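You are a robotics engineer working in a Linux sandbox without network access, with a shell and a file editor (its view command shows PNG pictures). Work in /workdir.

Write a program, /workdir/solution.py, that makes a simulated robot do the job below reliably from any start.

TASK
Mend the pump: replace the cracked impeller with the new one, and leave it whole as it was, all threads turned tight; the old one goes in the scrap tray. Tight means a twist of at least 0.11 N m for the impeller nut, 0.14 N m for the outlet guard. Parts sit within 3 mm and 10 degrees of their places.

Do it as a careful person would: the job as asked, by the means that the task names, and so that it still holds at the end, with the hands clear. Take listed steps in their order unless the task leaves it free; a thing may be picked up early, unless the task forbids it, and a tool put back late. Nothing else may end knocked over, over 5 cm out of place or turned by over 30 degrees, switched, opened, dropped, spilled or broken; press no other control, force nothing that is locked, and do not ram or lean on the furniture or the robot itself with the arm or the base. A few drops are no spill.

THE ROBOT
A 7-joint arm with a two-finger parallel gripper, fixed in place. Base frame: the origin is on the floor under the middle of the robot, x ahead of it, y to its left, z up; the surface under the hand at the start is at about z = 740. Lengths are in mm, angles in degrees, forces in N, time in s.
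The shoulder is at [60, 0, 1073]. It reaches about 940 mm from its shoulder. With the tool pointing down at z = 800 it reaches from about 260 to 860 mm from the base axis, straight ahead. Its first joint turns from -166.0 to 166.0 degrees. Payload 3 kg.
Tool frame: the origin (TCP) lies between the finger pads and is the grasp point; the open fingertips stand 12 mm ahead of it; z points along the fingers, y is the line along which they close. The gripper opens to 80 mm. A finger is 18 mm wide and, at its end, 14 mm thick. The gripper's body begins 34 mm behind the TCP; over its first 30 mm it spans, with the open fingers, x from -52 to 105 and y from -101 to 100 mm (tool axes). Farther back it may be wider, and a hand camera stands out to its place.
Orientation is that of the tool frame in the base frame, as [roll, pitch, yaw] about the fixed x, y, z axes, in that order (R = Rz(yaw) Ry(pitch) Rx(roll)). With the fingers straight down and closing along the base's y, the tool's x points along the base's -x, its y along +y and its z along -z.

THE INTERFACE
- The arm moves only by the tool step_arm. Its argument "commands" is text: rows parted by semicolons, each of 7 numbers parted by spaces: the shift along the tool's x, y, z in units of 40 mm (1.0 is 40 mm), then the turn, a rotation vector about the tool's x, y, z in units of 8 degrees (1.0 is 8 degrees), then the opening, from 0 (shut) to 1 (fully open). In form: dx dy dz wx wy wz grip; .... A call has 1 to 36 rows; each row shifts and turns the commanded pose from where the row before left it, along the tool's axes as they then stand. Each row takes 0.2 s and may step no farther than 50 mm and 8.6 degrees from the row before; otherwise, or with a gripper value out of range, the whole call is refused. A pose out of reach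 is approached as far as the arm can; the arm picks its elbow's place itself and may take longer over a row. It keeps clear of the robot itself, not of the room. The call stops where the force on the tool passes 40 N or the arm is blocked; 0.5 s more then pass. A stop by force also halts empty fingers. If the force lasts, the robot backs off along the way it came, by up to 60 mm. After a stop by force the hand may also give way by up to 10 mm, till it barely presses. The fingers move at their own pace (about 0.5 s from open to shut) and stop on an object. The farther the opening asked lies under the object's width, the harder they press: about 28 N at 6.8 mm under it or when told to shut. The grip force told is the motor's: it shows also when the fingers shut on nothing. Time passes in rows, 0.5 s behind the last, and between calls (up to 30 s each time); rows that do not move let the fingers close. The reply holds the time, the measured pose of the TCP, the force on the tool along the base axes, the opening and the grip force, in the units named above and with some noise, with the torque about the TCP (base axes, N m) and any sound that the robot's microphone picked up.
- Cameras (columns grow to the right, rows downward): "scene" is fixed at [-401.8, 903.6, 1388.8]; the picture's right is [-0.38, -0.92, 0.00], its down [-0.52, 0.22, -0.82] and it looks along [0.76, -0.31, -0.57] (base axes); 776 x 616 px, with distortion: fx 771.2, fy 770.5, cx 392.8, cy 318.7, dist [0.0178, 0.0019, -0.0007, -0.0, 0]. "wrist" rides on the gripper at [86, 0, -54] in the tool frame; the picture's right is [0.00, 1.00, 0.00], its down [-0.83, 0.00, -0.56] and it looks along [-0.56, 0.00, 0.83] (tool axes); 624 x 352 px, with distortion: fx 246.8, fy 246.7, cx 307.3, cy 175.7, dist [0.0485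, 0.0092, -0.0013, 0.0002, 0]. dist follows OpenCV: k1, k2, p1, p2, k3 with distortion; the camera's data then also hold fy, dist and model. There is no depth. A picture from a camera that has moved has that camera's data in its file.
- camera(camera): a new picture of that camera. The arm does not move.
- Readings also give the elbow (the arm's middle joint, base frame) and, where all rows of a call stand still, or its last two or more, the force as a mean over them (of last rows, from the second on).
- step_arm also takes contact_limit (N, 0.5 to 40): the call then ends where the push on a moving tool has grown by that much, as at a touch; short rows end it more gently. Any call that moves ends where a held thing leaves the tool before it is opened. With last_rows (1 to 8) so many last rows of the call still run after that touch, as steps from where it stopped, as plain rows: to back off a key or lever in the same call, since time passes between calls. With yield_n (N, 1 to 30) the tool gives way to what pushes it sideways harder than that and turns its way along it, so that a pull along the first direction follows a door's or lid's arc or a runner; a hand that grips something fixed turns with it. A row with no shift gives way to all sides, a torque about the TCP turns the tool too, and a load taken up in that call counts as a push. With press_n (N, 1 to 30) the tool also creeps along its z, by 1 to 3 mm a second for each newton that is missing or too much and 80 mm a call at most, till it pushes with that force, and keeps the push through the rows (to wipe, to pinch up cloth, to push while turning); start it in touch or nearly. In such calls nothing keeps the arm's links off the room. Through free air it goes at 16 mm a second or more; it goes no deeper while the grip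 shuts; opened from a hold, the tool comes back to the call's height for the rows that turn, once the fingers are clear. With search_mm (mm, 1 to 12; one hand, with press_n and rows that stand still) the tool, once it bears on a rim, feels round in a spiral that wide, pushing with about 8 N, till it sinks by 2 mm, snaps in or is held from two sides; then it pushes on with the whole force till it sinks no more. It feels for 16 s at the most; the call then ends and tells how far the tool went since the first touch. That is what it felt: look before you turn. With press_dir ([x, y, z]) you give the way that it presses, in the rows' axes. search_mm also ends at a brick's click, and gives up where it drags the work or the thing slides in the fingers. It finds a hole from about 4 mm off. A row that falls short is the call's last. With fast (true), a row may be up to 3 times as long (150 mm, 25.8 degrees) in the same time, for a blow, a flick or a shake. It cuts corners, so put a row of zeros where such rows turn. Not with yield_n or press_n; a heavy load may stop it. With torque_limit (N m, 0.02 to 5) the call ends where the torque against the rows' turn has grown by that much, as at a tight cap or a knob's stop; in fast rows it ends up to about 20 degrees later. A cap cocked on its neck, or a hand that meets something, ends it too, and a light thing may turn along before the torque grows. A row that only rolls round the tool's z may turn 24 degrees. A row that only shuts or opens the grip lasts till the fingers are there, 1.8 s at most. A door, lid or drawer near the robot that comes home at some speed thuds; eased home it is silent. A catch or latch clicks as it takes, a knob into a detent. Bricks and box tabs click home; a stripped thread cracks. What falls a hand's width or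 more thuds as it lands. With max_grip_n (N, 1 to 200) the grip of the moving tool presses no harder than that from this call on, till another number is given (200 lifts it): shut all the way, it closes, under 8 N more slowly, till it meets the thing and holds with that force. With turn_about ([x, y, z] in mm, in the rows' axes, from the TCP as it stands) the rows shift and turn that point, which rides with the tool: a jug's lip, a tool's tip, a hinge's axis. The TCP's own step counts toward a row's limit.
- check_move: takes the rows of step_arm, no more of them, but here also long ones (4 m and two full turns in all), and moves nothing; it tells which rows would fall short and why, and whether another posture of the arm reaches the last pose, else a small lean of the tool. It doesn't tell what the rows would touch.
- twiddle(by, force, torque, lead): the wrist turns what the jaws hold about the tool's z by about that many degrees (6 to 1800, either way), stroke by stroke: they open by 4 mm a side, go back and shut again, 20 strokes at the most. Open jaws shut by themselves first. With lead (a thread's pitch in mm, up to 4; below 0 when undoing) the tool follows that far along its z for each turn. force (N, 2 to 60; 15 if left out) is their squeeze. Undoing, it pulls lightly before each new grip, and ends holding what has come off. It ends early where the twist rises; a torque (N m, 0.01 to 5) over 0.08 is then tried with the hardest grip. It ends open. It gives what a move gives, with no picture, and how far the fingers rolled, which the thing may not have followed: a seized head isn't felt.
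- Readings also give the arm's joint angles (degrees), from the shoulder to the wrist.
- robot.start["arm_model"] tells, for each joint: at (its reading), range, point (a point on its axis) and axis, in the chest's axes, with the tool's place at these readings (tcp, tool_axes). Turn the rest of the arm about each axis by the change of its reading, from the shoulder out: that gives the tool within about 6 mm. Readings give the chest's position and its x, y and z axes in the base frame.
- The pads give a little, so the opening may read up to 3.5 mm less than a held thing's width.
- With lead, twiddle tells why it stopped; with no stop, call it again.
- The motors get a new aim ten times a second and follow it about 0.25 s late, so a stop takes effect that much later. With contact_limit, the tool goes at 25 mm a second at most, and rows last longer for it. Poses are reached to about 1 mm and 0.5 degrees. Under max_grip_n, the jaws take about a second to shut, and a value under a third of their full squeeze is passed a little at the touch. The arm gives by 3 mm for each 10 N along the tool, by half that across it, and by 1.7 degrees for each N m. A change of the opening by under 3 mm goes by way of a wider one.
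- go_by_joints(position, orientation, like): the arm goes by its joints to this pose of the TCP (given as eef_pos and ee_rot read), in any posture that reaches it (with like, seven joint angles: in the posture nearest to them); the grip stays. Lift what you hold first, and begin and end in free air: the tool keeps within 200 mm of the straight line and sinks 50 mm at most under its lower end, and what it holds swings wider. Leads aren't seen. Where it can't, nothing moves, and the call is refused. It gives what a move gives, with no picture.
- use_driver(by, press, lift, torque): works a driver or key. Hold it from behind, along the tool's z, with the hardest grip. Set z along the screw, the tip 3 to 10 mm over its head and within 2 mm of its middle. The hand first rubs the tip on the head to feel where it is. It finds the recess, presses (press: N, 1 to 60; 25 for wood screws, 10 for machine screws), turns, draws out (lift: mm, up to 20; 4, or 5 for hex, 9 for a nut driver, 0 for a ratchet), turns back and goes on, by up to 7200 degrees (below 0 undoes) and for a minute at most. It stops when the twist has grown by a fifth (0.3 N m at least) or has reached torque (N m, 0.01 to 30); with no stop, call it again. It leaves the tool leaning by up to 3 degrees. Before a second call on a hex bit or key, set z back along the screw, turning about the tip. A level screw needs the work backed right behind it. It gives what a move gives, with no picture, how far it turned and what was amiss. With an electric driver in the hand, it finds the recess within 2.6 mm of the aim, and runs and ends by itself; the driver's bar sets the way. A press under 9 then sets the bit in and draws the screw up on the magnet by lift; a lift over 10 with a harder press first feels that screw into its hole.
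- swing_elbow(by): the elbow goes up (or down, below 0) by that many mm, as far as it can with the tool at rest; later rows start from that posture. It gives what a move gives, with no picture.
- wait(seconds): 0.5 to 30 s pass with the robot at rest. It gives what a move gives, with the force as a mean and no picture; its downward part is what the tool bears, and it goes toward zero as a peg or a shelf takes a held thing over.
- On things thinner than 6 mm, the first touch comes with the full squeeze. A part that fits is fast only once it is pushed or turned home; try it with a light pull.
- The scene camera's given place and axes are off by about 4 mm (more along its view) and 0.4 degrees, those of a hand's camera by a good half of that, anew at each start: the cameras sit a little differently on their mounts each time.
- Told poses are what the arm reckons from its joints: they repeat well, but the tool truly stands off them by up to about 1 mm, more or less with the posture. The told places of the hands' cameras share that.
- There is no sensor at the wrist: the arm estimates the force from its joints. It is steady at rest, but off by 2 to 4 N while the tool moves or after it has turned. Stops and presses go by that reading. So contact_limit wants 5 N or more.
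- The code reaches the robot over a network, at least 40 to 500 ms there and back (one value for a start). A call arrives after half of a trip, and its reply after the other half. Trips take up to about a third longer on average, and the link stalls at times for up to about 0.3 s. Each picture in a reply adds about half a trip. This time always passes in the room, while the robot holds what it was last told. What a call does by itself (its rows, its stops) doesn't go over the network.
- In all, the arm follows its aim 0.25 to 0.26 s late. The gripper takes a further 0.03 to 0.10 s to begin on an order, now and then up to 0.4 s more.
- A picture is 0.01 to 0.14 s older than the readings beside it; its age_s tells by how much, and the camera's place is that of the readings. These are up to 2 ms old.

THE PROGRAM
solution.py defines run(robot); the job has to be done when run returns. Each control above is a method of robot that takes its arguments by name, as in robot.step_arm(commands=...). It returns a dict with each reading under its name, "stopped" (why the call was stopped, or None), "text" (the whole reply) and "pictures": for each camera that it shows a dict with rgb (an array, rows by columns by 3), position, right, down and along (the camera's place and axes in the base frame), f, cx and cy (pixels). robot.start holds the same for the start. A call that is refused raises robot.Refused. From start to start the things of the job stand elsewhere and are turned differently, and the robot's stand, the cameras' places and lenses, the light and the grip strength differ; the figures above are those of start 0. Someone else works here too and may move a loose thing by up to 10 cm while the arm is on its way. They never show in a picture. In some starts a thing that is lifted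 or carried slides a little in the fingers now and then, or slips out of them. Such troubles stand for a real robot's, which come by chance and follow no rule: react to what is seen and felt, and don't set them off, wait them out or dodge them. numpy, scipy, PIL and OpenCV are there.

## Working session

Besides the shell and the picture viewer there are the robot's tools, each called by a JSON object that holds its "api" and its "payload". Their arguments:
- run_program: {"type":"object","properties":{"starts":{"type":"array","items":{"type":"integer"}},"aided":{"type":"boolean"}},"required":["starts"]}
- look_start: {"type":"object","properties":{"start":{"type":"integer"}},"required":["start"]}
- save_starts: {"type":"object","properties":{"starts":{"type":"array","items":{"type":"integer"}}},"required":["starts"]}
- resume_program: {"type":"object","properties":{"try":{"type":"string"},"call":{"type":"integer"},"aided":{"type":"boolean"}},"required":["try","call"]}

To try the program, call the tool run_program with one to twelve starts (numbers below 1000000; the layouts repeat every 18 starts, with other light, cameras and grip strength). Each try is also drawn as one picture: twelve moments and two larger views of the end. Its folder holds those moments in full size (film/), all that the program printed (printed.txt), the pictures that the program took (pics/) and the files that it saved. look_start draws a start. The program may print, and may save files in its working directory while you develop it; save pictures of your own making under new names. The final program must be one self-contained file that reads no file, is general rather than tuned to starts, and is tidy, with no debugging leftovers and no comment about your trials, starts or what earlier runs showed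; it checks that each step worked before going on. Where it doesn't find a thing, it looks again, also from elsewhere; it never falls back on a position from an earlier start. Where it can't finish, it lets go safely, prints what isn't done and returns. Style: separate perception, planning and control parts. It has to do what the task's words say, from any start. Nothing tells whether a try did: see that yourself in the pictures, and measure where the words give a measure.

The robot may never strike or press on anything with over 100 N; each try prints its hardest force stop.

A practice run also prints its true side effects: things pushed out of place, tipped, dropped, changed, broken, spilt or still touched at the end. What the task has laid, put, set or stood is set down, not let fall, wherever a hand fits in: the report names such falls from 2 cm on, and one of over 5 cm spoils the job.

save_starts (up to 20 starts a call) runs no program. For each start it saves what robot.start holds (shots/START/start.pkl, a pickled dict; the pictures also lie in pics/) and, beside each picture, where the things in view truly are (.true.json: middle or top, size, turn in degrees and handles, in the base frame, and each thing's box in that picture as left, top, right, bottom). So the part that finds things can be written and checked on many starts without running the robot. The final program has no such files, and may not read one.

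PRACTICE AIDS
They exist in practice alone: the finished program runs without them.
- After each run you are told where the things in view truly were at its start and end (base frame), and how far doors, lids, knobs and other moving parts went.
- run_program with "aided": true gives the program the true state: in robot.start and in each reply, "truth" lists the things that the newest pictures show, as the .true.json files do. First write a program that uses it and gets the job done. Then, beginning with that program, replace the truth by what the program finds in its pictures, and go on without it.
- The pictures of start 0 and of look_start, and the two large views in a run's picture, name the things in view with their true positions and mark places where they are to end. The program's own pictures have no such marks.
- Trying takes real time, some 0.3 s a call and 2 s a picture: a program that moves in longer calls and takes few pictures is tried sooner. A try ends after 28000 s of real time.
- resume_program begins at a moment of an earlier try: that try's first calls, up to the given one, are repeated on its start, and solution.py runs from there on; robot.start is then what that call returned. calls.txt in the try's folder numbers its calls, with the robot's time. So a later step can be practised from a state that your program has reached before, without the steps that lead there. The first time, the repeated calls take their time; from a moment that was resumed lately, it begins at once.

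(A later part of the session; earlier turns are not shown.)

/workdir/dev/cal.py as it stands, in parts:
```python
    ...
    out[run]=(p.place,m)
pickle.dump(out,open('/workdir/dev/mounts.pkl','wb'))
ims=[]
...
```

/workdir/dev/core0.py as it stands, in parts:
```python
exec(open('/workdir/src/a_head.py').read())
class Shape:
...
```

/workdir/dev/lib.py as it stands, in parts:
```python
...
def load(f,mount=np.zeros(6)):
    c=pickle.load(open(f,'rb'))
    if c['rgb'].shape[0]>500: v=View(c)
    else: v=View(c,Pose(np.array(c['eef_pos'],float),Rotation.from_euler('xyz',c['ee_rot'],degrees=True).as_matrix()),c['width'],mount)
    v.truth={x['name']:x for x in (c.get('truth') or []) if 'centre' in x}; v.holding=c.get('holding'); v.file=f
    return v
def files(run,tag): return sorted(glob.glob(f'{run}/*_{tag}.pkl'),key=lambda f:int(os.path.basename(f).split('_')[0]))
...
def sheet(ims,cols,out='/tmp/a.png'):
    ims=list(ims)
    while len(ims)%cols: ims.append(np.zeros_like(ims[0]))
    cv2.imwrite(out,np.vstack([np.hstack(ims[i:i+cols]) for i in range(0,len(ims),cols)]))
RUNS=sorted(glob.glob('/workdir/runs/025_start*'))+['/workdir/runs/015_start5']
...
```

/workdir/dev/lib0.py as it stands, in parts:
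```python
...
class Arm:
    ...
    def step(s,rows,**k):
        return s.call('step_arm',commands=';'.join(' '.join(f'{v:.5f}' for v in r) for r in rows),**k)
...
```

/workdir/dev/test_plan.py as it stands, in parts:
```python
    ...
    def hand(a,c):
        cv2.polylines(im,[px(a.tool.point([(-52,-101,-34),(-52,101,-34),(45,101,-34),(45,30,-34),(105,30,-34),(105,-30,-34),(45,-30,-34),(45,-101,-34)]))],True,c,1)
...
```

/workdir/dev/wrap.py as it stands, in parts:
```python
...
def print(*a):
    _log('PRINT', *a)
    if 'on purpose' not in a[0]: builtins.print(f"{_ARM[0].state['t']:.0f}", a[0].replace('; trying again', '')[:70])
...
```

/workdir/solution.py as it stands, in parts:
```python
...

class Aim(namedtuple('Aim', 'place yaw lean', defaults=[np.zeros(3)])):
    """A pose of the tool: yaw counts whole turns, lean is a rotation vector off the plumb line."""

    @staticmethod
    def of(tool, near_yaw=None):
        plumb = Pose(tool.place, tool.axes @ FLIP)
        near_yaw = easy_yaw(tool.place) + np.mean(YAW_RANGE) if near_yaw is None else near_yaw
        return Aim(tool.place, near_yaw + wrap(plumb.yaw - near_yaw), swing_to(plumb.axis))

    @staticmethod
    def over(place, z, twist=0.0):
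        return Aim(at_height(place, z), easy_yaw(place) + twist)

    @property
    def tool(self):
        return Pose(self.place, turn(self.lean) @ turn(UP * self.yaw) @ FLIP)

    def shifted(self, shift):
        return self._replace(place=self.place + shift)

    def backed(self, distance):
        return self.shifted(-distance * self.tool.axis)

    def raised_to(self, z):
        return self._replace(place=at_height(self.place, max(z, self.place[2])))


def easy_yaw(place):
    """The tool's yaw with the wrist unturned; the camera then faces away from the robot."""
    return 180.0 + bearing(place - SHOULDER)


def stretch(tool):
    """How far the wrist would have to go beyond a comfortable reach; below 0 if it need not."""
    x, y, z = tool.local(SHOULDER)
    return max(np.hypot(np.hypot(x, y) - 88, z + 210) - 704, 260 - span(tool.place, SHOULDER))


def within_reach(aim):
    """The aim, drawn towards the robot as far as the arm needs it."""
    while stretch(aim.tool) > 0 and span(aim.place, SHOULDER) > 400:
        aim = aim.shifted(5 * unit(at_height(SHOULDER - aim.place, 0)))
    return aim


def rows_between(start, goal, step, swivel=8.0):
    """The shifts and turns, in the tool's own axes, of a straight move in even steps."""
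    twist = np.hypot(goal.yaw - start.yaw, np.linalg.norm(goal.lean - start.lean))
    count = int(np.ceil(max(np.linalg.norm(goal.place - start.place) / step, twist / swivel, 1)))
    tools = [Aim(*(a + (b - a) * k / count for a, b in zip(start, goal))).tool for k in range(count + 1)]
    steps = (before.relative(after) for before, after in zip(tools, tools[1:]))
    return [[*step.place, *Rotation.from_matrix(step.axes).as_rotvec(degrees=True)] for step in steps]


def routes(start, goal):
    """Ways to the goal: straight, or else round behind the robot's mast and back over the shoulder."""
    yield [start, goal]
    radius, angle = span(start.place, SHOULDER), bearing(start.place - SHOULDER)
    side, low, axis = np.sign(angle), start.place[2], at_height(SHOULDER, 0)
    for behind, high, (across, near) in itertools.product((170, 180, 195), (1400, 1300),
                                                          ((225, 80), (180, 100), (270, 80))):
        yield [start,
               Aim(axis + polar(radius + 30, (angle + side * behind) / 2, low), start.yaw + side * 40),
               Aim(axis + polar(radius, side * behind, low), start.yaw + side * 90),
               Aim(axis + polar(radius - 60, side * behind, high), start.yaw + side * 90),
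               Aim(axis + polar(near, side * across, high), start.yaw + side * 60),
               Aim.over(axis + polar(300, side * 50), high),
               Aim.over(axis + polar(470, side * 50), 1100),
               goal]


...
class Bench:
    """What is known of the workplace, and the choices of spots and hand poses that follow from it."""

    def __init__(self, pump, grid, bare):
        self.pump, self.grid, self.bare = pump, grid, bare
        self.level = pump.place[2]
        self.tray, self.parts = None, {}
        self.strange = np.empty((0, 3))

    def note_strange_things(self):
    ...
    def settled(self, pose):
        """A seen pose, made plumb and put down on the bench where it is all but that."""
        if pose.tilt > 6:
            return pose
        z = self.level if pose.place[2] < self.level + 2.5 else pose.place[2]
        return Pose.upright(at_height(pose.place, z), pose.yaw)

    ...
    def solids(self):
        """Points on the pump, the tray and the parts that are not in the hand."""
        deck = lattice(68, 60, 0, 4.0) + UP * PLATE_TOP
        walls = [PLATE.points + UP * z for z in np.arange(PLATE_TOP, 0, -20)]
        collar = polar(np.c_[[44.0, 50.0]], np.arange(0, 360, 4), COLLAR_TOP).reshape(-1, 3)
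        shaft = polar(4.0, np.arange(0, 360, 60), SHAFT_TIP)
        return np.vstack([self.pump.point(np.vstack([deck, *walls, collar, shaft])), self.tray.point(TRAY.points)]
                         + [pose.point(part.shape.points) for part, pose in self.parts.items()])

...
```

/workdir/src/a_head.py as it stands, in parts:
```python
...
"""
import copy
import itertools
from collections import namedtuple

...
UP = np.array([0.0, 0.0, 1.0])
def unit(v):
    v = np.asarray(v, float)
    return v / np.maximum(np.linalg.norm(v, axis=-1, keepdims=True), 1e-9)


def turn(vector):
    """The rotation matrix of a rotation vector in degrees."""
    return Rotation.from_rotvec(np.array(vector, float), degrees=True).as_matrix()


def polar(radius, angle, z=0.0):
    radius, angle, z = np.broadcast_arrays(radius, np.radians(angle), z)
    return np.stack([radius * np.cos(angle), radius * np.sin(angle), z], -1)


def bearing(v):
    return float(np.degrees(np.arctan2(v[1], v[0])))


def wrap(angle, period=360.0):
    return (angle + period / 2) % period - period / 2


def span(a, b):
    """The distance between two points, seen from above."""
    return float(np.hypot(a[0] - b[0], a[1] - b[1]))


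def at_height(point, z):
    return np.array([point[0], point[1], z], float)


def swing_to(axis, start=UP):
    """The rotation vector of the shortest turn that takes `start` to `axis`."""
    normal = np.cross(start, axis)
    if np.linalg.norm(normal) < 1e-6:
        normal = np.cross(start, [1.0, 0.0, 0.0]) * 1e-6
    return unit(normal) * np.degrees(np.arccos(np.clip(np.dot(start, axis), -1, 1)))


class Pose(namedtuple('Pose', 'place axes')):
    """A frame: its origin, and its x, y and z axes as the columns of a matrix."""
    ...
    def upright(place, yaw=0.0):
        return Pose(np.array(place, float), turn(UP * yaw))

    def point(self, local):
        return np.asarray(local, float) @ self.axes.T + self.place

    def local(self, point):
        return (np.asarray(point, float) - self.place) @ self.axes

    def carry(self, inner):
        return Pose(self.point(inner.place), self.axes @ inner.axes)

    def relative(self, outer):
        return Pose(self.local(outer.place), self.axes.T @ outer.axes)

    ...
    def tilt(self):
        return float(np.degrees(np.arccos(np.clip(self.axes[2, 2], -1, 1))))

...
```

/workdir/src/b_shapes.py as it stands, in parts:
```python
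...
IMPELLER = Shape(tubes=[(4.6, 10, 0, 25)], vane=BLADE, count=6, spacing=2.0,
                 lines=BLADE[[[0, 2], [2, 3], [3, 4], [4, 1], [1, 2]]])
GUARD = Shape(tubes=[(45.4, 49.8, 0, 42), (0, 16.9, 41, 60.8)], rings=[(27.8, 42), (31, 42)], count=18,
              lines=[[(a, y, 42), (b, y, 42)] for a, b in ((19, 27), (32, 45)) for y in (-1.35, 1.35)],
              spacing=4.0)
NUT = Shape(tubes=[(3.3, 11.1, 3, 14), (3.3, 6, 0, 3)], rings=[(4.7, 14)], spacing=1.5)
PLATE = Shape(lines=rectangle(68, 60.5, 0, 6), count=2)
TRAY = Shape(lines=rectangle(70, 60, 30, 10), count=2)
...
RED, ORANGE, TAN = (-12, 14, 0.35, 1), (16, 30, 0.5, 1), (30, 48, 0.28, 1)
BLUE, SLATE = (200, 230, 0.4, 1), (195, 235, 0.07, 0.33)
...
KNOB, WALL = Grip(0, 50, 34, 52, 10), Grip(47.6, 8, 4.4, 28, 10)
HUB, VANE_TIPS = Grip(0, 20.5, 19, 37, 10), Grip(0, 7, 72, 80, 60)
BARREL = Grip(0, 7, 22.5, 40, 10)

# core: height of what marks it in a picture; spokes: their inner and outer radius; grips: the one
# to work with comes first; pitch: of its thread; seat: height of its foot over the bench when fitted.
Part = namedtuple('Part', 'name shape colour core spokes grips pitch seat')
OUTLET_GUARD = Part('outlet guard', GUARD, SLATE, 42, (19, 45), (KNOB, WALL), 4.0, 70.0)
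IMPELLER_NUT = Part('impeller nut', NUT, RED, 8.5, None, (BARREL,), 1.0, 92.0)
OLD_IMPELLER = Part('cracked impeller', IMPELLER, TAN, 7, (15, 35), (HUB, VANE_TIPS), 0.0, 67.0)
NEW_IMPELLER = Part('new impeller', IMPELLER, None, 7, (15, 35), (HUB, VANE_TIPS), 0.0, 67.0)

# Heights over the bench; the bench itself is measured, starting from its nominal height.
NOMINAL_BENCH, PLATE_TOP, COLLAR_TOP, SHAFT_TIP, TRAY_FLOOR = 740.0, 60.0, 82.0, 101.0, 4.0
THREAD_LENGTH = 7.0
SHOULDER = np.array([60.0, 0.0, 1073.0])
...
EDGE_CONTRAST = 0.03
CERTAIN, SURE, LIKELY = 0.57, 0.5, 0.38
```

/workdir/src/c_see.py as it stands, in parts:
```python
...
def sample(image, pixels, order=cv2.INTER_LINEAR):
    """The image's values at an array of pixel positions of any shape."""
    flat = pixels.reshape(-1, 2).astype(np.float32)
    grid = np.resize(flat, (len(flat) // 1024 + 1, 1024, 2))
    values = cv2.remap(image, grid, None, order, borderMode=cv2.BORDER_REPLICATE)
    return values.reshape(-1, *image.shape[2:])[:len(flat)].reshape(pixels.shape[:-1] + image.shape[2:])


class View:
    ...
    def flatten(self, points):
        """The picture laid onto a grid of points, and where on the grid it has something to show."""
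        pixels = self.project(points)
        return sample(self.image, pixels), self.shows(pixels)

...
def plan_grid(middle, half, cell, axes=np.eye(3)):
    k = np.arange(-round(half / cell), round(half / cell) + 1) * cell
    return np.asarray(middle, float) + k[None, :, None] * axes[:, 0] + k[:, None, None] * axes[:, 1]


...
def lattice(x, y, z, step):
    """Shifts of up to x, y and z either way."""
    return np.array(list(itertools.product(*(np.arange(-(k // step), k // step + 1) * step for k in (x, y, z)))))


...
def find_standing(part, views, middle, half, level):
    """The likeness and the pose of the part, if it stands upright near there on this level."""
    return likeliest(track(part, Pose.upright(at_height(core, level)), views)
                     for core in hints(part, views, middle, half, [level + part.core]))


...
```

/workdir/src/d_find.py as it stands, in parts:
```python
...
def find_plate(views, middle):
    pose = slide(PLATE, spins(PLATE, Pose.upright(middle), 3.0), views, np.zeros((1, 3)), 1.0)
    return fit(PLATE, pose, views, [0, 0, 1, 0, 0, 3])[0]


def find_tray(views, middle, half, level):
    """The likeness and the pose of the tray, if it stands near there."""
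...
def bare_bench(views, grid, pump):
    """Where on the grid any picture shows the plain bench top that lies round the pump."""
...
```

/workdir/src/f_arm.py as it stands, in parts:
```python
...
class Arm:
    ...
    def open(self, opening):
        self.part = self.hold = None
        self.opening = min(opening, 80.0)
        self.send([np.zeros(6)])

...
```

```bash
cd /workdir; cp -r src /tmp/src_old; python3 - <<'EOF'
p='src/a_head.py'; s=open(p).read()
s=s.replace("import copy\nimport itertools","import copy\nimport heapq\nimport itertools")
s=s.replace('''    """The distance between two points, seen from above."""
    return float(np.hypot(a[0] - b[0], a[1] - b[1]))
''','''    """The distance between points, seen from above."""
    return np.linalg.norm(np.subtract(a, b)[..., :2], axis=-1)
''')
s=s.replace('''def swing_to(''','''def slant(axis):
    """The angle between a direction and straight up."""
    return np.degrees(np.arccos(np.clip(axis[..., 2], -1, 1)))


def swing_to(''')
s=s.replace("return float(np.degrees(np.arccos(np.clip(self.axes[2, 2], -1, 1))))","return slant(self.axis)")
open(p,'w').write(s)

p='src/b_shapes.py'; s=open(p).read()
a=s.index('# core: height'); b=s.index('# Heights over the bench')
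s=s[:a]+'''# core: height of what marks it in a picture; spokes: their inner and outer radius; grips: the one
# to work with comes first; topple: let go at a smaller tilt, it comes to stand upright; pitch: of
# its thread; seat: height of its foot over the bench when it is fitted.
Part = namedtuple('Part', 'name shape colour core spokes grips topple pitch seat')
OUTLET_GUARD = Part('outlet guard', GUARD, SLATE, 42, (19, 45), (KNOB, WALL), 35, 4.0, 70.0)
IMPELLER_NUT = Part('impeller nut', NUT, RED, 8.5, None, (BARREL,), 25, 1.0, 92.0)
OLD_IMPELLER = Part('cracked impeller', IMPELLER, TAN, 7, (15, 35), (HUB, VANE_TIPS), 82, 0.0, 67.0)
NEW_IMPELLER = OLD_IMPELLER._replace(name='new impeller', colour=None)

'''+s[b:]
s=s.replace("0.57, 0.5, 0.38","0.55, 0.5, 0.38")
open(p,'w').write(s)
EOF
cat > src/e_plan.py <<'EOF'


# ------------------------------------------------------------------------------------------------
# Planning
# ------------------------------------------------------------------------------------------------

FLIP = np.diag([1.0, -1.0, -1.0])
YAW_RANGE = (-105.0, 195.0)  # how far the wrist may turn from its easy yaw
MOST_LEAN = 68
FINGERTIP = 12.0  # the fingertips stand this far ahead of the TCP
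PAD_DEPTH = 6.5  # the middle of what is gripped lies this far ahead of the TCP
LEANING_SAG = 80.0  # a leaning hand and its load reach no lower than this under the TCP


class Aim(namedtuple('Aim', 'place yaw lean', defaults=[np.zeros(3)])):
    """A pose of the tool: yaw counts whole turns, lean is a rotation vector off the plumb line."""

    @staticmethod
    def of(tool, near_yaw=None):
        plumb = Pose(tool.place, tool.axes @ FLIP)
        near_yaw = easy_yaw(tool.place) + np.mean(YAW_RANGE) if near_yaw is None else near_yaw
        return Aim(tool.place, near_yaw + wrap(plumb.yaw - near_yaw), swing_to(plumb.axis))

    @staticmethod
    def over(place, z, twist=0.0):
        return Aim(at_height(place, z), easy_yaw(place) + twist)

    @property
    def tool(self):
        return Pose(self.place, turn(self.lean) @ turn(UP * self.yaw) @ FLIP)

    @property
    def twist(self):
        return self.yaw - easy_yaw(self.place)

    @property
    def leaning(self):
        return bool(np.linalg.norm(self.lean) > 22)

    @property
    def plumb(self):
        return Aim(self.place, self.yaw)

    def shifted(self, shift):
        return self._replace(place=self.place + shift)

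    def backed(self, distance):
        return self.shifted(-distance * self.tool.axis)

    def raised_to(self, z):
        return self._replace(place=at_height(self.place, max(z, self.place[2])))


def easy_yaw(place):
    """The tool's yaw with the wrist unturned; the camera then faces away from the robot."""
    return 180.0 + bearing(place - SHOULDER)


def outward(place):
    return unit(at_height(place - SHOULDER, 0))


def stretch(tool):
    """How far the wrist would have to go beyond a comfortable reach; below 0 if it need not."""
    x, y, z = tool.local(SHOULDER)
    return max(np.hypot(np.hypot(x, y) - 88, z + 210) - 704, 260 - span(tool.place, SHOULDER))


def within_reach(aim):
    """The aim, drawn towards the robot as far as the arm needs it."""
    while stretch(aim.tool) > 0 and span(aim.place, SHOULDER) > 400:
        aim = aim.shifted(-5 * outward(aim.place))
    return aim


def rows_between(start, goal, step, swivel=8.0):
    """The shifts and turns, in the tool's own axes, of a straight move in even steps."""
    twist = abs(goal.yaw - start.yaw) + np.linalg.norm(goal.lean - start.lean)
    count = int(np.ceil(max(np.linalg.norm(goal.place - start.place) / step, twist / swivel, 1)))
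    tools = [Aim(*(a + (b - a) * k / count for a, b in zip(start, goal))).tool for k in range(count + 1)]
    steps = (before.relative(after) for before, after in zip(tools, tools[1:]))
    return [[*step.place, *Rotation.from_matrix(step.axes).as_rotvec(degrees=True)] for step in steps]


def routes(start, goal):
    """Ways to the goal: straight, or else round behind the robot's mast and back over the shoulder."""
    yield [start, goal]
    radius, angle = span(start.place, SHOULDER), bearing(start.place - SHOULDER)
    side, low, axis = np.sign(angle), start.place[2], at_height(SHOULDER, 0)
    for behind, high, (across, near) in itertools.product((170, 180, 195), (1400, 1300),
                                                          ((225, 80), (180, 100), (270, 80))):
        yield [start,
               Aim(axis + polar(radius + 30, (angle + side * behind) / 2, low), start.yaw + side * 40),
               Aim(axis + polar(radius, side * behind, low), start.yaw + side * 90),
               Aim(axis + polar(radius - 60, side * behind, high), start.yaw + side * 90),
               Aim(axis + polar(near, side * across, high), start.yaw + side * 60),
               Aim.over(axis + polar(300, side * 50), high),
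               Aim.over(axis + polar(470, side * 50), 1100),
               goal]


def hand_boxes(opening):
    """Body, camera, shanks and fingertips as (x from, x to, |y| from, |y| to, z up to, room wanted)."""
    half = opening / 2
    return np.array([(-52, 45, -101, 101, -39, 9), (-20, 20, -101, 101, -34, 9),
                     (45, 86, -30, 30, -41, 9), (86, 105, -30, 30, -55, 9),
                     (-10, 10, half, half + 30, -12, 3), (-9, 9, half, half + 14, FINGERTIP, 1.2)], float)


def hand_corners(opening):
    """The four front corners of each of the hand's boxes."""
    return np.array([list(itertools.product(box[:2], (-box[3], box[3]), box[4:5])) for box in hand_boxes(opening)])


def stances(part, hold):
    """The ways to set a held part down: their cost, the lean about the jaws' line, the TCP's height.

    The part should come to stand upright; failing that it is laid on its side, for another grip.
    """
    leans, corners = np.arange(-MOST_LEAN, MOST_LEAN + 1, 2), hand_corners(0)
    ups = np.array([np.sin(np.radians(leans)), 0 * leans, -np.cos(np.radians(leans))])
    heights = -(np.vstack([hold.point(part.shape.points), corners[-1]]) @ ups).min(0)
    tilts = np.degrees(np.arccos(np.clip(hold.axis @ ups, -1, 1)))
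    costs = np.where(tilts < part.topple, 3 * tilts, 300 + 15 * abs(tilts - 90)) + (leans / 10) ** 2
    return np.c_[costs, leans, heights][heights + (corners[:-1] @ ups).min((0, 1)) > 3]


def gripping(pose, grip, spin, pitch):
    """The tool's pose for this grip on a part, turned about the part's axis and about the jaws' line."""
    frame = pose.carry(Pose.upright(np.zeros(3), spin))
    axes = frame.axes @ FLIP @ turn([0, pitch, 0])
    return Pose(frame.point([0, grip.offset, grip.height]) - PAD_DEPTH * axes[:, 2], axes)


def distance_to_path(points, a, b):
    share = ((points - a) * (b - a))[..., :2].sum(-1) / np.maximum(span(a, b) ** 2, 1)
    return span(points, a + np.clip(share, 0, 1)[..., None] * (b - a))


class Bench:
    """What is known of the workplace, and the choices of spots and hand poses that follow from it."""

    def __init__(self, pump, tray, spare, grid, bare):
        self.pump, self.tray, self.grid, self.bare = pump, tray, grid, bare
        self.level, self.cell = pump.place[2], span(grid[0, 0], grid[0, 1])
        self.parts = {part: self.seat(part) for part in (OUTLET_GUARD, IMPELLER_NUT, OLD_IMPELLER)}
        self.parts[NEW_IMPELLER] = spare
        self.familiar = bare | np.any([span(grid, pose.place) < shape.radius + 20 for shape, pose in
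                                       ((PLATE, pump), (TRAY, tray), (IMPELLER, spare))], 0)
        # What covers the bench and is not one of the job's things may be tall.
        cells = grid[::3, ::3][~self.familiar[::3, ::3]]
        nearer = cells - np.arange(20, 400, 20)[:, None, None] * unit((cells - SHOULDER) * [1, 1, 0])
        self.strange = cells[self.is_familiar(nearer).any(0)] + np.arange(20, 300, 50)[:, None, None] * UP

    def is_familiar(self, points):
        pixels = (points - self.grid[0, 0])[..., :2] / self.cell + 1
        return sample(np.pad(self.familiar, 1).astype(np.uint8), pixels, cv2.INTER_NEAREST) > 0

    def cover(self, place, radius):
        self.bare &= span(self.grid, place) > radius

    def seat(self, part):
        return Pose.upright(self.pump.place + UP * part.seat)

    def settled(self, pose):
        """A seen pose, made plumb and put down on the bench where it is all but that."""
        if pose.tilt > 6:
            return pose
        z = self.level if pose.place[2] < self.level + 2.5 else pose.place[2]
        return Pose.upright(at_height(pose.place, z), pose.yaw)

    def on_axis(self, pose):
        return span(pose.place, self.pump.place) < 4 and pose.tilt < 8

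    def in_tray(self, pose):
        return np.all(abs(self.tray.local(pose.point([0, 0, IMPELLER.height / 2]))) < [50, 40, 30])

    def solids(self):
        """Points on the pump, the tray and the parts that are not in the hand."""
        deck = lattice(68, 60, 0, 4.0) + UP * PLATE_TOP
        walls = [PLATE.points + UP * z for z in np.arange(PLATE_TOP, 0, -20)]
        collar = polar(np.c_[[44.0, 50.0]], np.arange(0, 360, 4), COLLAR_TOP).reshape(-1, 3)
        shaft = polar(4.0, np.arange(0, 360, 60), SHAFT_TIP)
        return np.vstack([self.pump.point(np.vstack([deck, *walls, collar, shaft])), self.tray.point(TRAY.points)]
                         + [pose.point(part.shape.points) for part, pose in self.parts.items()])

    def way(self, start, goal, sag):
        """Stops on a way over all that is known, to above the goal; the load hangs `sag` under the TCP."""
        z = self.solids()[:, 2].max() + 16 + (LEANING_SAG if start.leaning or goal.leaning else sag)
        stops = [start] + [stop.plumb for stop in (start, goal) if stop.leaning] + [goal]
        return [stop.raised_to(max(z, start.place[2])) for stop in stops]

    def hindrance(self, aim, opening, solids):
        """A cost for a hand pose: hard to reach, close to things, or over things of unknown height."""
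        tool = aim.tool
        if not YAW_RANGE[0] <= aim.twist <= YAW_RANGE[1]:
            return np.inf
        cost = 0.03 * abs(aim.twist) + 30 * max(stretch(tool), 0) + 500 * max(tool.axis @ outward(aim.place) - 0.6, 0)
        x, y, z = tool.local(solids).T
        for (x0, x1, y0, y1, front, wanted), corners in zip(hand_boxes(opening), hand_corners(opening)):
            gaps = np.array([np.maximum(x0 - x, x - x1), np.maximum(y0 - abs(y), abs(y) - y1), z - front])
            room = np.min(np.linalg.norm(np.maximum(gaps, 0), axis=0) + np.minimum(gaps.max(0), 0))
            room = min(room, tool.point(corners)[:, 2].min() - self.level)
            cost += max(wanted - room, 0) + 20 * max(wanted / 3 - room, 0)
        x, y, z = tool.local(self.strange[:, span(self.strange[0], aim.place) < 330]).T
        inside = ((abs(x) < 60) & (abs(y) < 110)) | ((x > 0) & (x < 110) & (abs(y) < 35))
        return cost + 0.2 * (inside & (z < FINGERTIP)).any(1).sum()

    def easiest(self, trials):
        """Gives (aim, grip) for (cost, tool pose, grip) trials, the cheapest with its hindrance first."""
        solids, queue = self.solids(), []
        for k, (cost, tool, grip) in enumerate(sorted(trials, key=lambda trial: trial[0])):
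            while queue and queue[0][0] <= cost:
                yield heapq.heappop(queue)[2:]
            aim = Aim.of(tool)
            heapq.heappush(queue, (cost + self.hindrance(aim, grip.opening, solids), k, aim, grip))
        yield from (entry[2:] for entry in sorted(queue) if entry[0] < np.inf)

    def grasps(self, part, shunned=()):
        """Ways to take the part: straight by its working grip, or else so that it can be set upright."""
        pose, trials = self.parts[part], []
        ground = max(self.level, pose.point(part.shape.points)[:, 2].min())
        for grip, pitch in itertools.product(part.grips, range(-180, 180, 4)):
            if abs(abs(pitch) - pose.tilt) > MOST_LEAN:
                continue
            sequel = stances(part, gripping(pose, grip, 0, pitch).relative(pose))[:, 0].min(initial=np.inf)
            for spin in range(0, 360, grip.step):
                tool = gripping(pose, grip, spin, pitch)
                lean = slant(-tool.axis)
                if lean <= MOST_LEAN and sequel < np.inf:
                    lift = max(ground + 1.2 - tool.point(hand_corners(grip.opening)[-1])[:, 2].min(), 0)
                    cost = sequel + (lean / 10) ** 2 + 10 * max(lift - 5, 0)
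                    cost += 50 * (pitch != 0) + 50 * part.grips.index(grip)
                    cost += 40 * sum(tool.axes[:, 0] @ other.tool.axes[:, 0] > 0.8 for other in shunned)
                    trials.append((cost, Pose(tool.place + lift * UP, tool.axes), grip))
        return self.easiest(trials)

    def releases(self, part, grip, hold, place):
        """Ways to set the held part down there."""
        middle, trials = hold.point(UP * part.shape.height / 2), []
        for (cost, lean, height), spin in itertools.product(stances(part, hold), range(0, 360, 10)):
            axes = turn(UP * spin) @ FLIP @ turn([0, lean, 0])
            trials.append((cost, Pose(place - at_height(axes @ middle, -height), axes), grip))
        return self.easiest(trials)

    def free_spot(self, part, start):
        """A place for the part: roomy, near, with nothing on the ways there and with bench beyond it."""
        grid, radius = self.grid, part.shape.radius
        room = ndimage.distance_transform_edt(np.pad(self.bare, 1))[1:-1, 1:-1] * self.cell
        cost = 0.15 * span(grid, self.pump.place) + 2 * np.maximum(abs(span(grid, SHOULDER) - 550) - 170, 0)
        others = [(TRAY, self.tray)] + [(other.shape, pose) for other, pose in self.parts.items()]
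        for shape, pose in [(PLATE, self.pump)] + others:
            apart = span(grid, pose.place) - shape.radius
            room = np.minimum(room, apart + 15 * (shape in (PLATE, TRAY)))
            cost += 0.3 * np.maximum(105 + radius / 2 - apart, 0)
        for shape, pose in others:
            if not self.on_axis(pose):
                reach = shape.radius + radius + 20
                cost += 0.5 * np.maximum(reach - distance_to_path(pose.place, start, grid), 0)
                cost += 0.5 * np.maximum(reach - distance_to_path(grid, self.pump.place, pose.place), 0)
        beyond = self.pump.place + np.arange(200, 360, 30)[:, None, None, None] * unit(grid - self.pump.place)
        cost += 40 * (1 - self.is_familiar(beyond).mean(0))
        cost += 0.8 * np.maximum(95 - room, 0) + 20 * np.maximum(radius + 12 - room, 0)
        return grid[np.unravel_index(cost.argmin(), cost.shape)]
EOF
cat dev/test_plan.py; cat dev/test_map.py
```

```text
import sys; sys.path.insert(0,'/workdir/dev')
from lib import *
MT=pickle.load(open('dev/mounts.pkl','rb')); ims=[]
for run in RUNS[:12]:
    g,m=MT[run]; t0=time.time()
    V=[load(f,m) for f in files(run,'cal')]; S=[load(f,m) for f in files(run,'survey')]; sc=load(files(run,'scene')[0])
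    pl=find_plate(V+S[:1],at_height(g,800)); pump=Pose(at_height(g,740),pl.axes)
    grid=plan_grid(pump.place,450,3); B=Bench(pump,grid,bare_bench(S+V[:1]+[sc],grid,pump))
    B.tray=find_tray(S,g,400,740)[1]; s,B.parts[NEW_IMPELLER]=find_standing(NEW_IMPELLER,S,g,400,740)
    B.note_strange_things(); B.parts[OLD_IMPELLER]=B.seat(OLD_IMPELLER); B.parts[IMPELLER_NUT]=B.seat(IMPELLER_NUT)
    im=sum(v.flatten(grid)[0]*v.flatten(grid)[1][...,None] for v in S)/np.maximum(1,sum(v.flatten(grid)[1] for v in S))[...,None]
    im=np.ascontiguousarray(im[:,:,::-1].clip(0,255).astype(np.uint8)); im[B.bare]=im[B.bare]*0.8+np.array([0,40,0])
    px=lambda p: ((np.asarray(p)[...,:2]-grid[0,0,:2])/3).round().astype(np.int32)
    def hand(a,c):
        cv2.polylines(im,[px(a.tool.point([(-52,-101,-34),(-52,101,-34),(45,101,-34),(45,30,-34),(105,30,-34),(105,-30,-34),(45,-30,-34),(45,-101,-34)]))],True,c,1)
    o=[]
    for part,c in ((OUTLET_GUARD,(255,0,0)),(IMPELLER_NUT,(0,0,255))):
        B.parts.pop(part,None); sp=B.free_spot(part,pump.place); a=B.release(part,Pose(UP*part.grip,FLIP),sp); B.parts[part]=Pose.upright(sp)
        cv2.circle(im,tuple(px(sp)),int(part.shape.radius/3),c,2); hand(a,c); o.append((round(a.yaw-easy_yaw(sp)),round(np.linalg.norm(a.lean)),round(B.hindrance(a,part.width+18,B.solids()))))
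    a=B.release(OLD_IMPELLER,Pose(UP*27,FLIP),B.tray.place+UP*4); hand(a,(0,255,255)); o.append((round(a.yaw-easy_yaw(a.place)),round(np.linalg.norm(a.lean)),round(B.hindrance(a,37,B.solids()))))
    a=B.grasp(NEW_IMPELLER); hand(a,(255,255,255)); o.append((round(a.yaw-easy_yaw(a.place)),round(np.linalg.norm(a.lean)),round(B.hindrance(a,37,B.solids()))))
    print(run[-7:],round(s,2),o,round(time.time()-t0,1)); ims.append(im[::-1])
sheet(ims[:12],4)
import sys; sys.path.insert(0,'/workdir/dev')
from lib import *
MT=pickle.load(open('dev/mounts.pkl','rb')); ims=[]
for run in RUNS:
    t0=time.time(); V=[load(f) for f in files(run,'cal')]; t=V[0].truth['outlet guard']
    g,m=calibrate(V,Pose.upright([t['centre'][0]+3,t['centre'][1]-2,810]),8)
    g0,m=calibrate(V,g._replace(place=at_height(g.place,810)),0)
    V=[load(f,m) for f in files(run,'cal')]; S=[load(f,m) for f in files(run,'survey')]; sc=load(files(run,'scene')[0])
    pl=find_plate(V+S[:1],at_height(g.place,800)); t1=time.time()
    s,tr=find_tray(S,g.place,400,740); t2=time.time(); T={}
    for v in S+[sc]: T.update(v.truth)
    s2,tr2=find_tray([sc],g.place,400,740)
    grid=plan_grid(at_height(g.place,740),450,3); b=bare_bench(S+V[:1]+[sc],grid,Pose.upright(grid[150,150]))
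    tt=T.get('scrap tray')
    print(run[-7:],g.place-[*t['centre'][:2],810],round(pl.yaw,1),'tray',round(s,2),tr.place[:2]-tt['centre'][:2] if tt else tr.place,round(wrap(tr.yaw-(tt['yaw'] if tt else 0),180),1),'scene',round(s2,2),round(span(tr2.place,tr.place)),round(t1-t0,1),round(t2-t1,1),round(time.time()-t2,1))
    im=sum(v.flatten(grid)[0]*v.flatten(grid)[1][...,None] for v in S)/np.maximum(1,sum(v.flatten(grid)[1] for v in S))[...,None]
    im=im[:,:,::-1].copy(); im[b]=im[b]*0.6+np.array([0,90,0]); ims.append(np.ascontiguousarray(im[::-1].clip(0,255).astype(np.uint8)))
sheet(ims[:12],4)
```

```bash
cd /workdir; python3 - <<'EOF'
p='src/e_plan.py'; s=open(p).read()
s=s.replace('''    def hindrance(self''','''    def lookout(self, place):
        """Where the hand can turn freely to look at the place: low if there is room, else high."""
        spots = at_height(place, self.level + LOW_LOOK) + lattice(80, 80, 0, 10.0)
        spots = spots[span(spots[:, None], self.strange[0]).min(1, initial=np.inf) > 105]
        return min(spots, key=lambda spot: span(spot, place), default=at_height(place, self.level + HIGH_LOOK))

    def hindrance(self''')
s=s.replace('''lower than this under the TCP
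''','''lower than this under the TCP
HIGH_LOOK, LOW_LOOK = 300.0, 200.0  # heights of the TCP over the bench
''')
s=s.replace('''def gripping(''','''def working_height(part):
    """The height of the TCP over the foot of a part that it holds straight."""
    return part.grips[0].height + PAD_DEPTH


def gripping(''')
open(p,'w').write(s)
EOF
cat > dev/test_plan.py <<'EOF'
import sys; sys.path.insert(0,'/workdir/dev')
from lib import *
MT=pickle.load(open('/workdir/dev/mounts.pkl','rb')); ims=[]; BS={}
for run in RUNS[:12]:
    g,m=MT[run]
    V=[load(f,m) for f in files(run,'cal')]; S=[load(f,m) for f in files(run,'survey')]; sc=load(files(run,'scene')[0])
    pl=find_plate(V+S[:1],at_height(g,800)); pump=Pose(at_height(g,740),pl.axes)
    grid=plan_grid(pump.place,450,3); s,spare=find_standing(NEW_IMPELLER,S,g,400,740); t0=time.time()
    B=Bench(pump,find_tray(S,g,400,740)[1],spare,grid,bare_bench(S+V[:1]+[sc],grid,pump)); BS[run]=(pump,B.tray,spare,grid,B.bare.copy())
    im=sum(v.flatten(grid)[0]*v.flatten(grid)[1][...,None] for v in S)/np.maximum(1,sum(v.flatten(grid)[1] for v in S))[...,None]
    im=np.ascontiguousarray(im[:,:,::-1].clip(0,255).astype(np.uint8)); im[B.bare]=im[B.bare]*0.8+np.array([0,40,0])
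    px=lambda p: ((np.asarray(p)[...,:2]-grid[0,0,:2])/3).round().astype(np.int32)
    for q in px(B.strange[0]): im[q[1],q[0]]=(255,0,255)
    def hand(a,c):
        cv2.polylines(im,[px(a.tool.point([(-52,-101,-34),(-52,101,-34),(45,101,-34),(45,30,-34),(105,30,-34),(105,-30,-34),(45,-30,-34),(45,-101,-34)]))],True,c,1)
    o=[]; d=lambda a,gr: (round(a.twist),round(np.linalg.norm(a.lean)),round(B.hindrance(a,gr.opening,B.solids())),round(span(B.lookout(a.place),a.place)),round(B.lookout(a.place)[2]))
    for part,c in ((OUTLET_GUARD,(255,0,0)),(IMPELLER_NUT,(0,0,255))):
        B.parts.pop(part,None); sp=B.free_spot(part,pump.place); a,gr=next(B.releases(part,part.grips[0],Pose(UP*working_height(part),FLIP),sp)); o.append(d(a,gr)); B.parts[part]=Pose.upright(sp)
        cv2.circle(im,tuple(px(sp)),int(part.shape.radius/3),c,2); hand(a,c)
    a,gr=next(B.releases(OLD_IMPELLER,HUB,Pose(UP*27,FLIP),B.tray.place+UP*4)); hand(a,(0,255,255)); o.append(d(a,gr))
    a,gr=next(B.grasps(NEW_IMPELLER)); hand(a,(255,255,255)); o.append(d(a,gr))
    print(run[-7:],round(s,2),o,round(time.time()-t0,1)); ims.append(im[::-1])
pickle.dump({k:(tuple(a),tuple(b),tuple(c),d,e) for k,(a,b,c,d,e) in BS.items()},open('/workdir/dev/benches.pkl','wb'))
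sheet(ims[:12],4)
EOF
python3 dev/test_plan.py
```

```text
start10 0.65 [(-3, 0, 0, 0, 940), (58, 0, 2, 32, 940), (-1, 0, 0, 0, 940), (4, 0, 0, 0, 940)] 1.0
start11 0.69 [(2, 0, 0, 14, 940), (26, 0, 1, 0, 940), (14, 0, 0, 0, 940), (-56, 0, 2, 14, 940)] 1.0
start12 0.61 [(-1, 0, 0, 0, 940), (-5, 0, 1, 10, 940), (1, 0, 0, 0, 940), (-5, 0, 0, 0, 940)] 1.0
start13 0.68 [(59, 0, 2, 14, 940), (-43, 0, 1, 14, 940), (-2, 0, 0, 0, 940), (-3, 0, 0, 0, 940)] 1.0
start14 0.63 [(5, 0, 0, 0, 940), (-65, 0, 2, 14, 940), (-2, 4, 0, 0, 940), (62, 0, 2, 0, 940)] 1.0
start15 0.62 [(-2, 0, 0, 22, 940), (-3, 0, 0, 0, 940), (1, 4, 1, 0, 940), (0, 0, 0, 0, 940)] 1.0
start16 0.68 [(-5, 0, 0, 0, 940), (-4, 0, 0, 0, 940), (-4, 0, 0, 0, 940), (-105, 0, 4, 40, 940)] 1.0
_start4 0.66 [(1, 0, 0, 14, 940), (-5, 0, 0, 0, 940), (-1, 0, 0, 0, 940), (68, 0, 2, 0, 940)] 1.0
_start6 0.63 [(-2, 0, 0, 0, 940), (-13, 0, 0, 0, 940), (3, 0, 0, 0, 940), (3, 0, 1, 10, 940)] 1.0
_start7 0.67 [(-25, 0, 2, 81, 940), (-7, 0, 0, 20, 940), (5, 0, 1, 0, 940), (68, 0, 2, 0, 940)] 0.9
_start8 0.65 [(-1, 0, 0, 10, 940), (0, 0, 0, 0, 940), (4, 10, 0, 0, 940), (63, 0, 2, 50, 940)] 1.1
_start9 0.63 [(0, 0, 0, 0, 940), (-2, 0, 0, 20, 940), (-5, 8, 0, 0, 940), (97, 0, 3, 0, 940)] 1.1
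```

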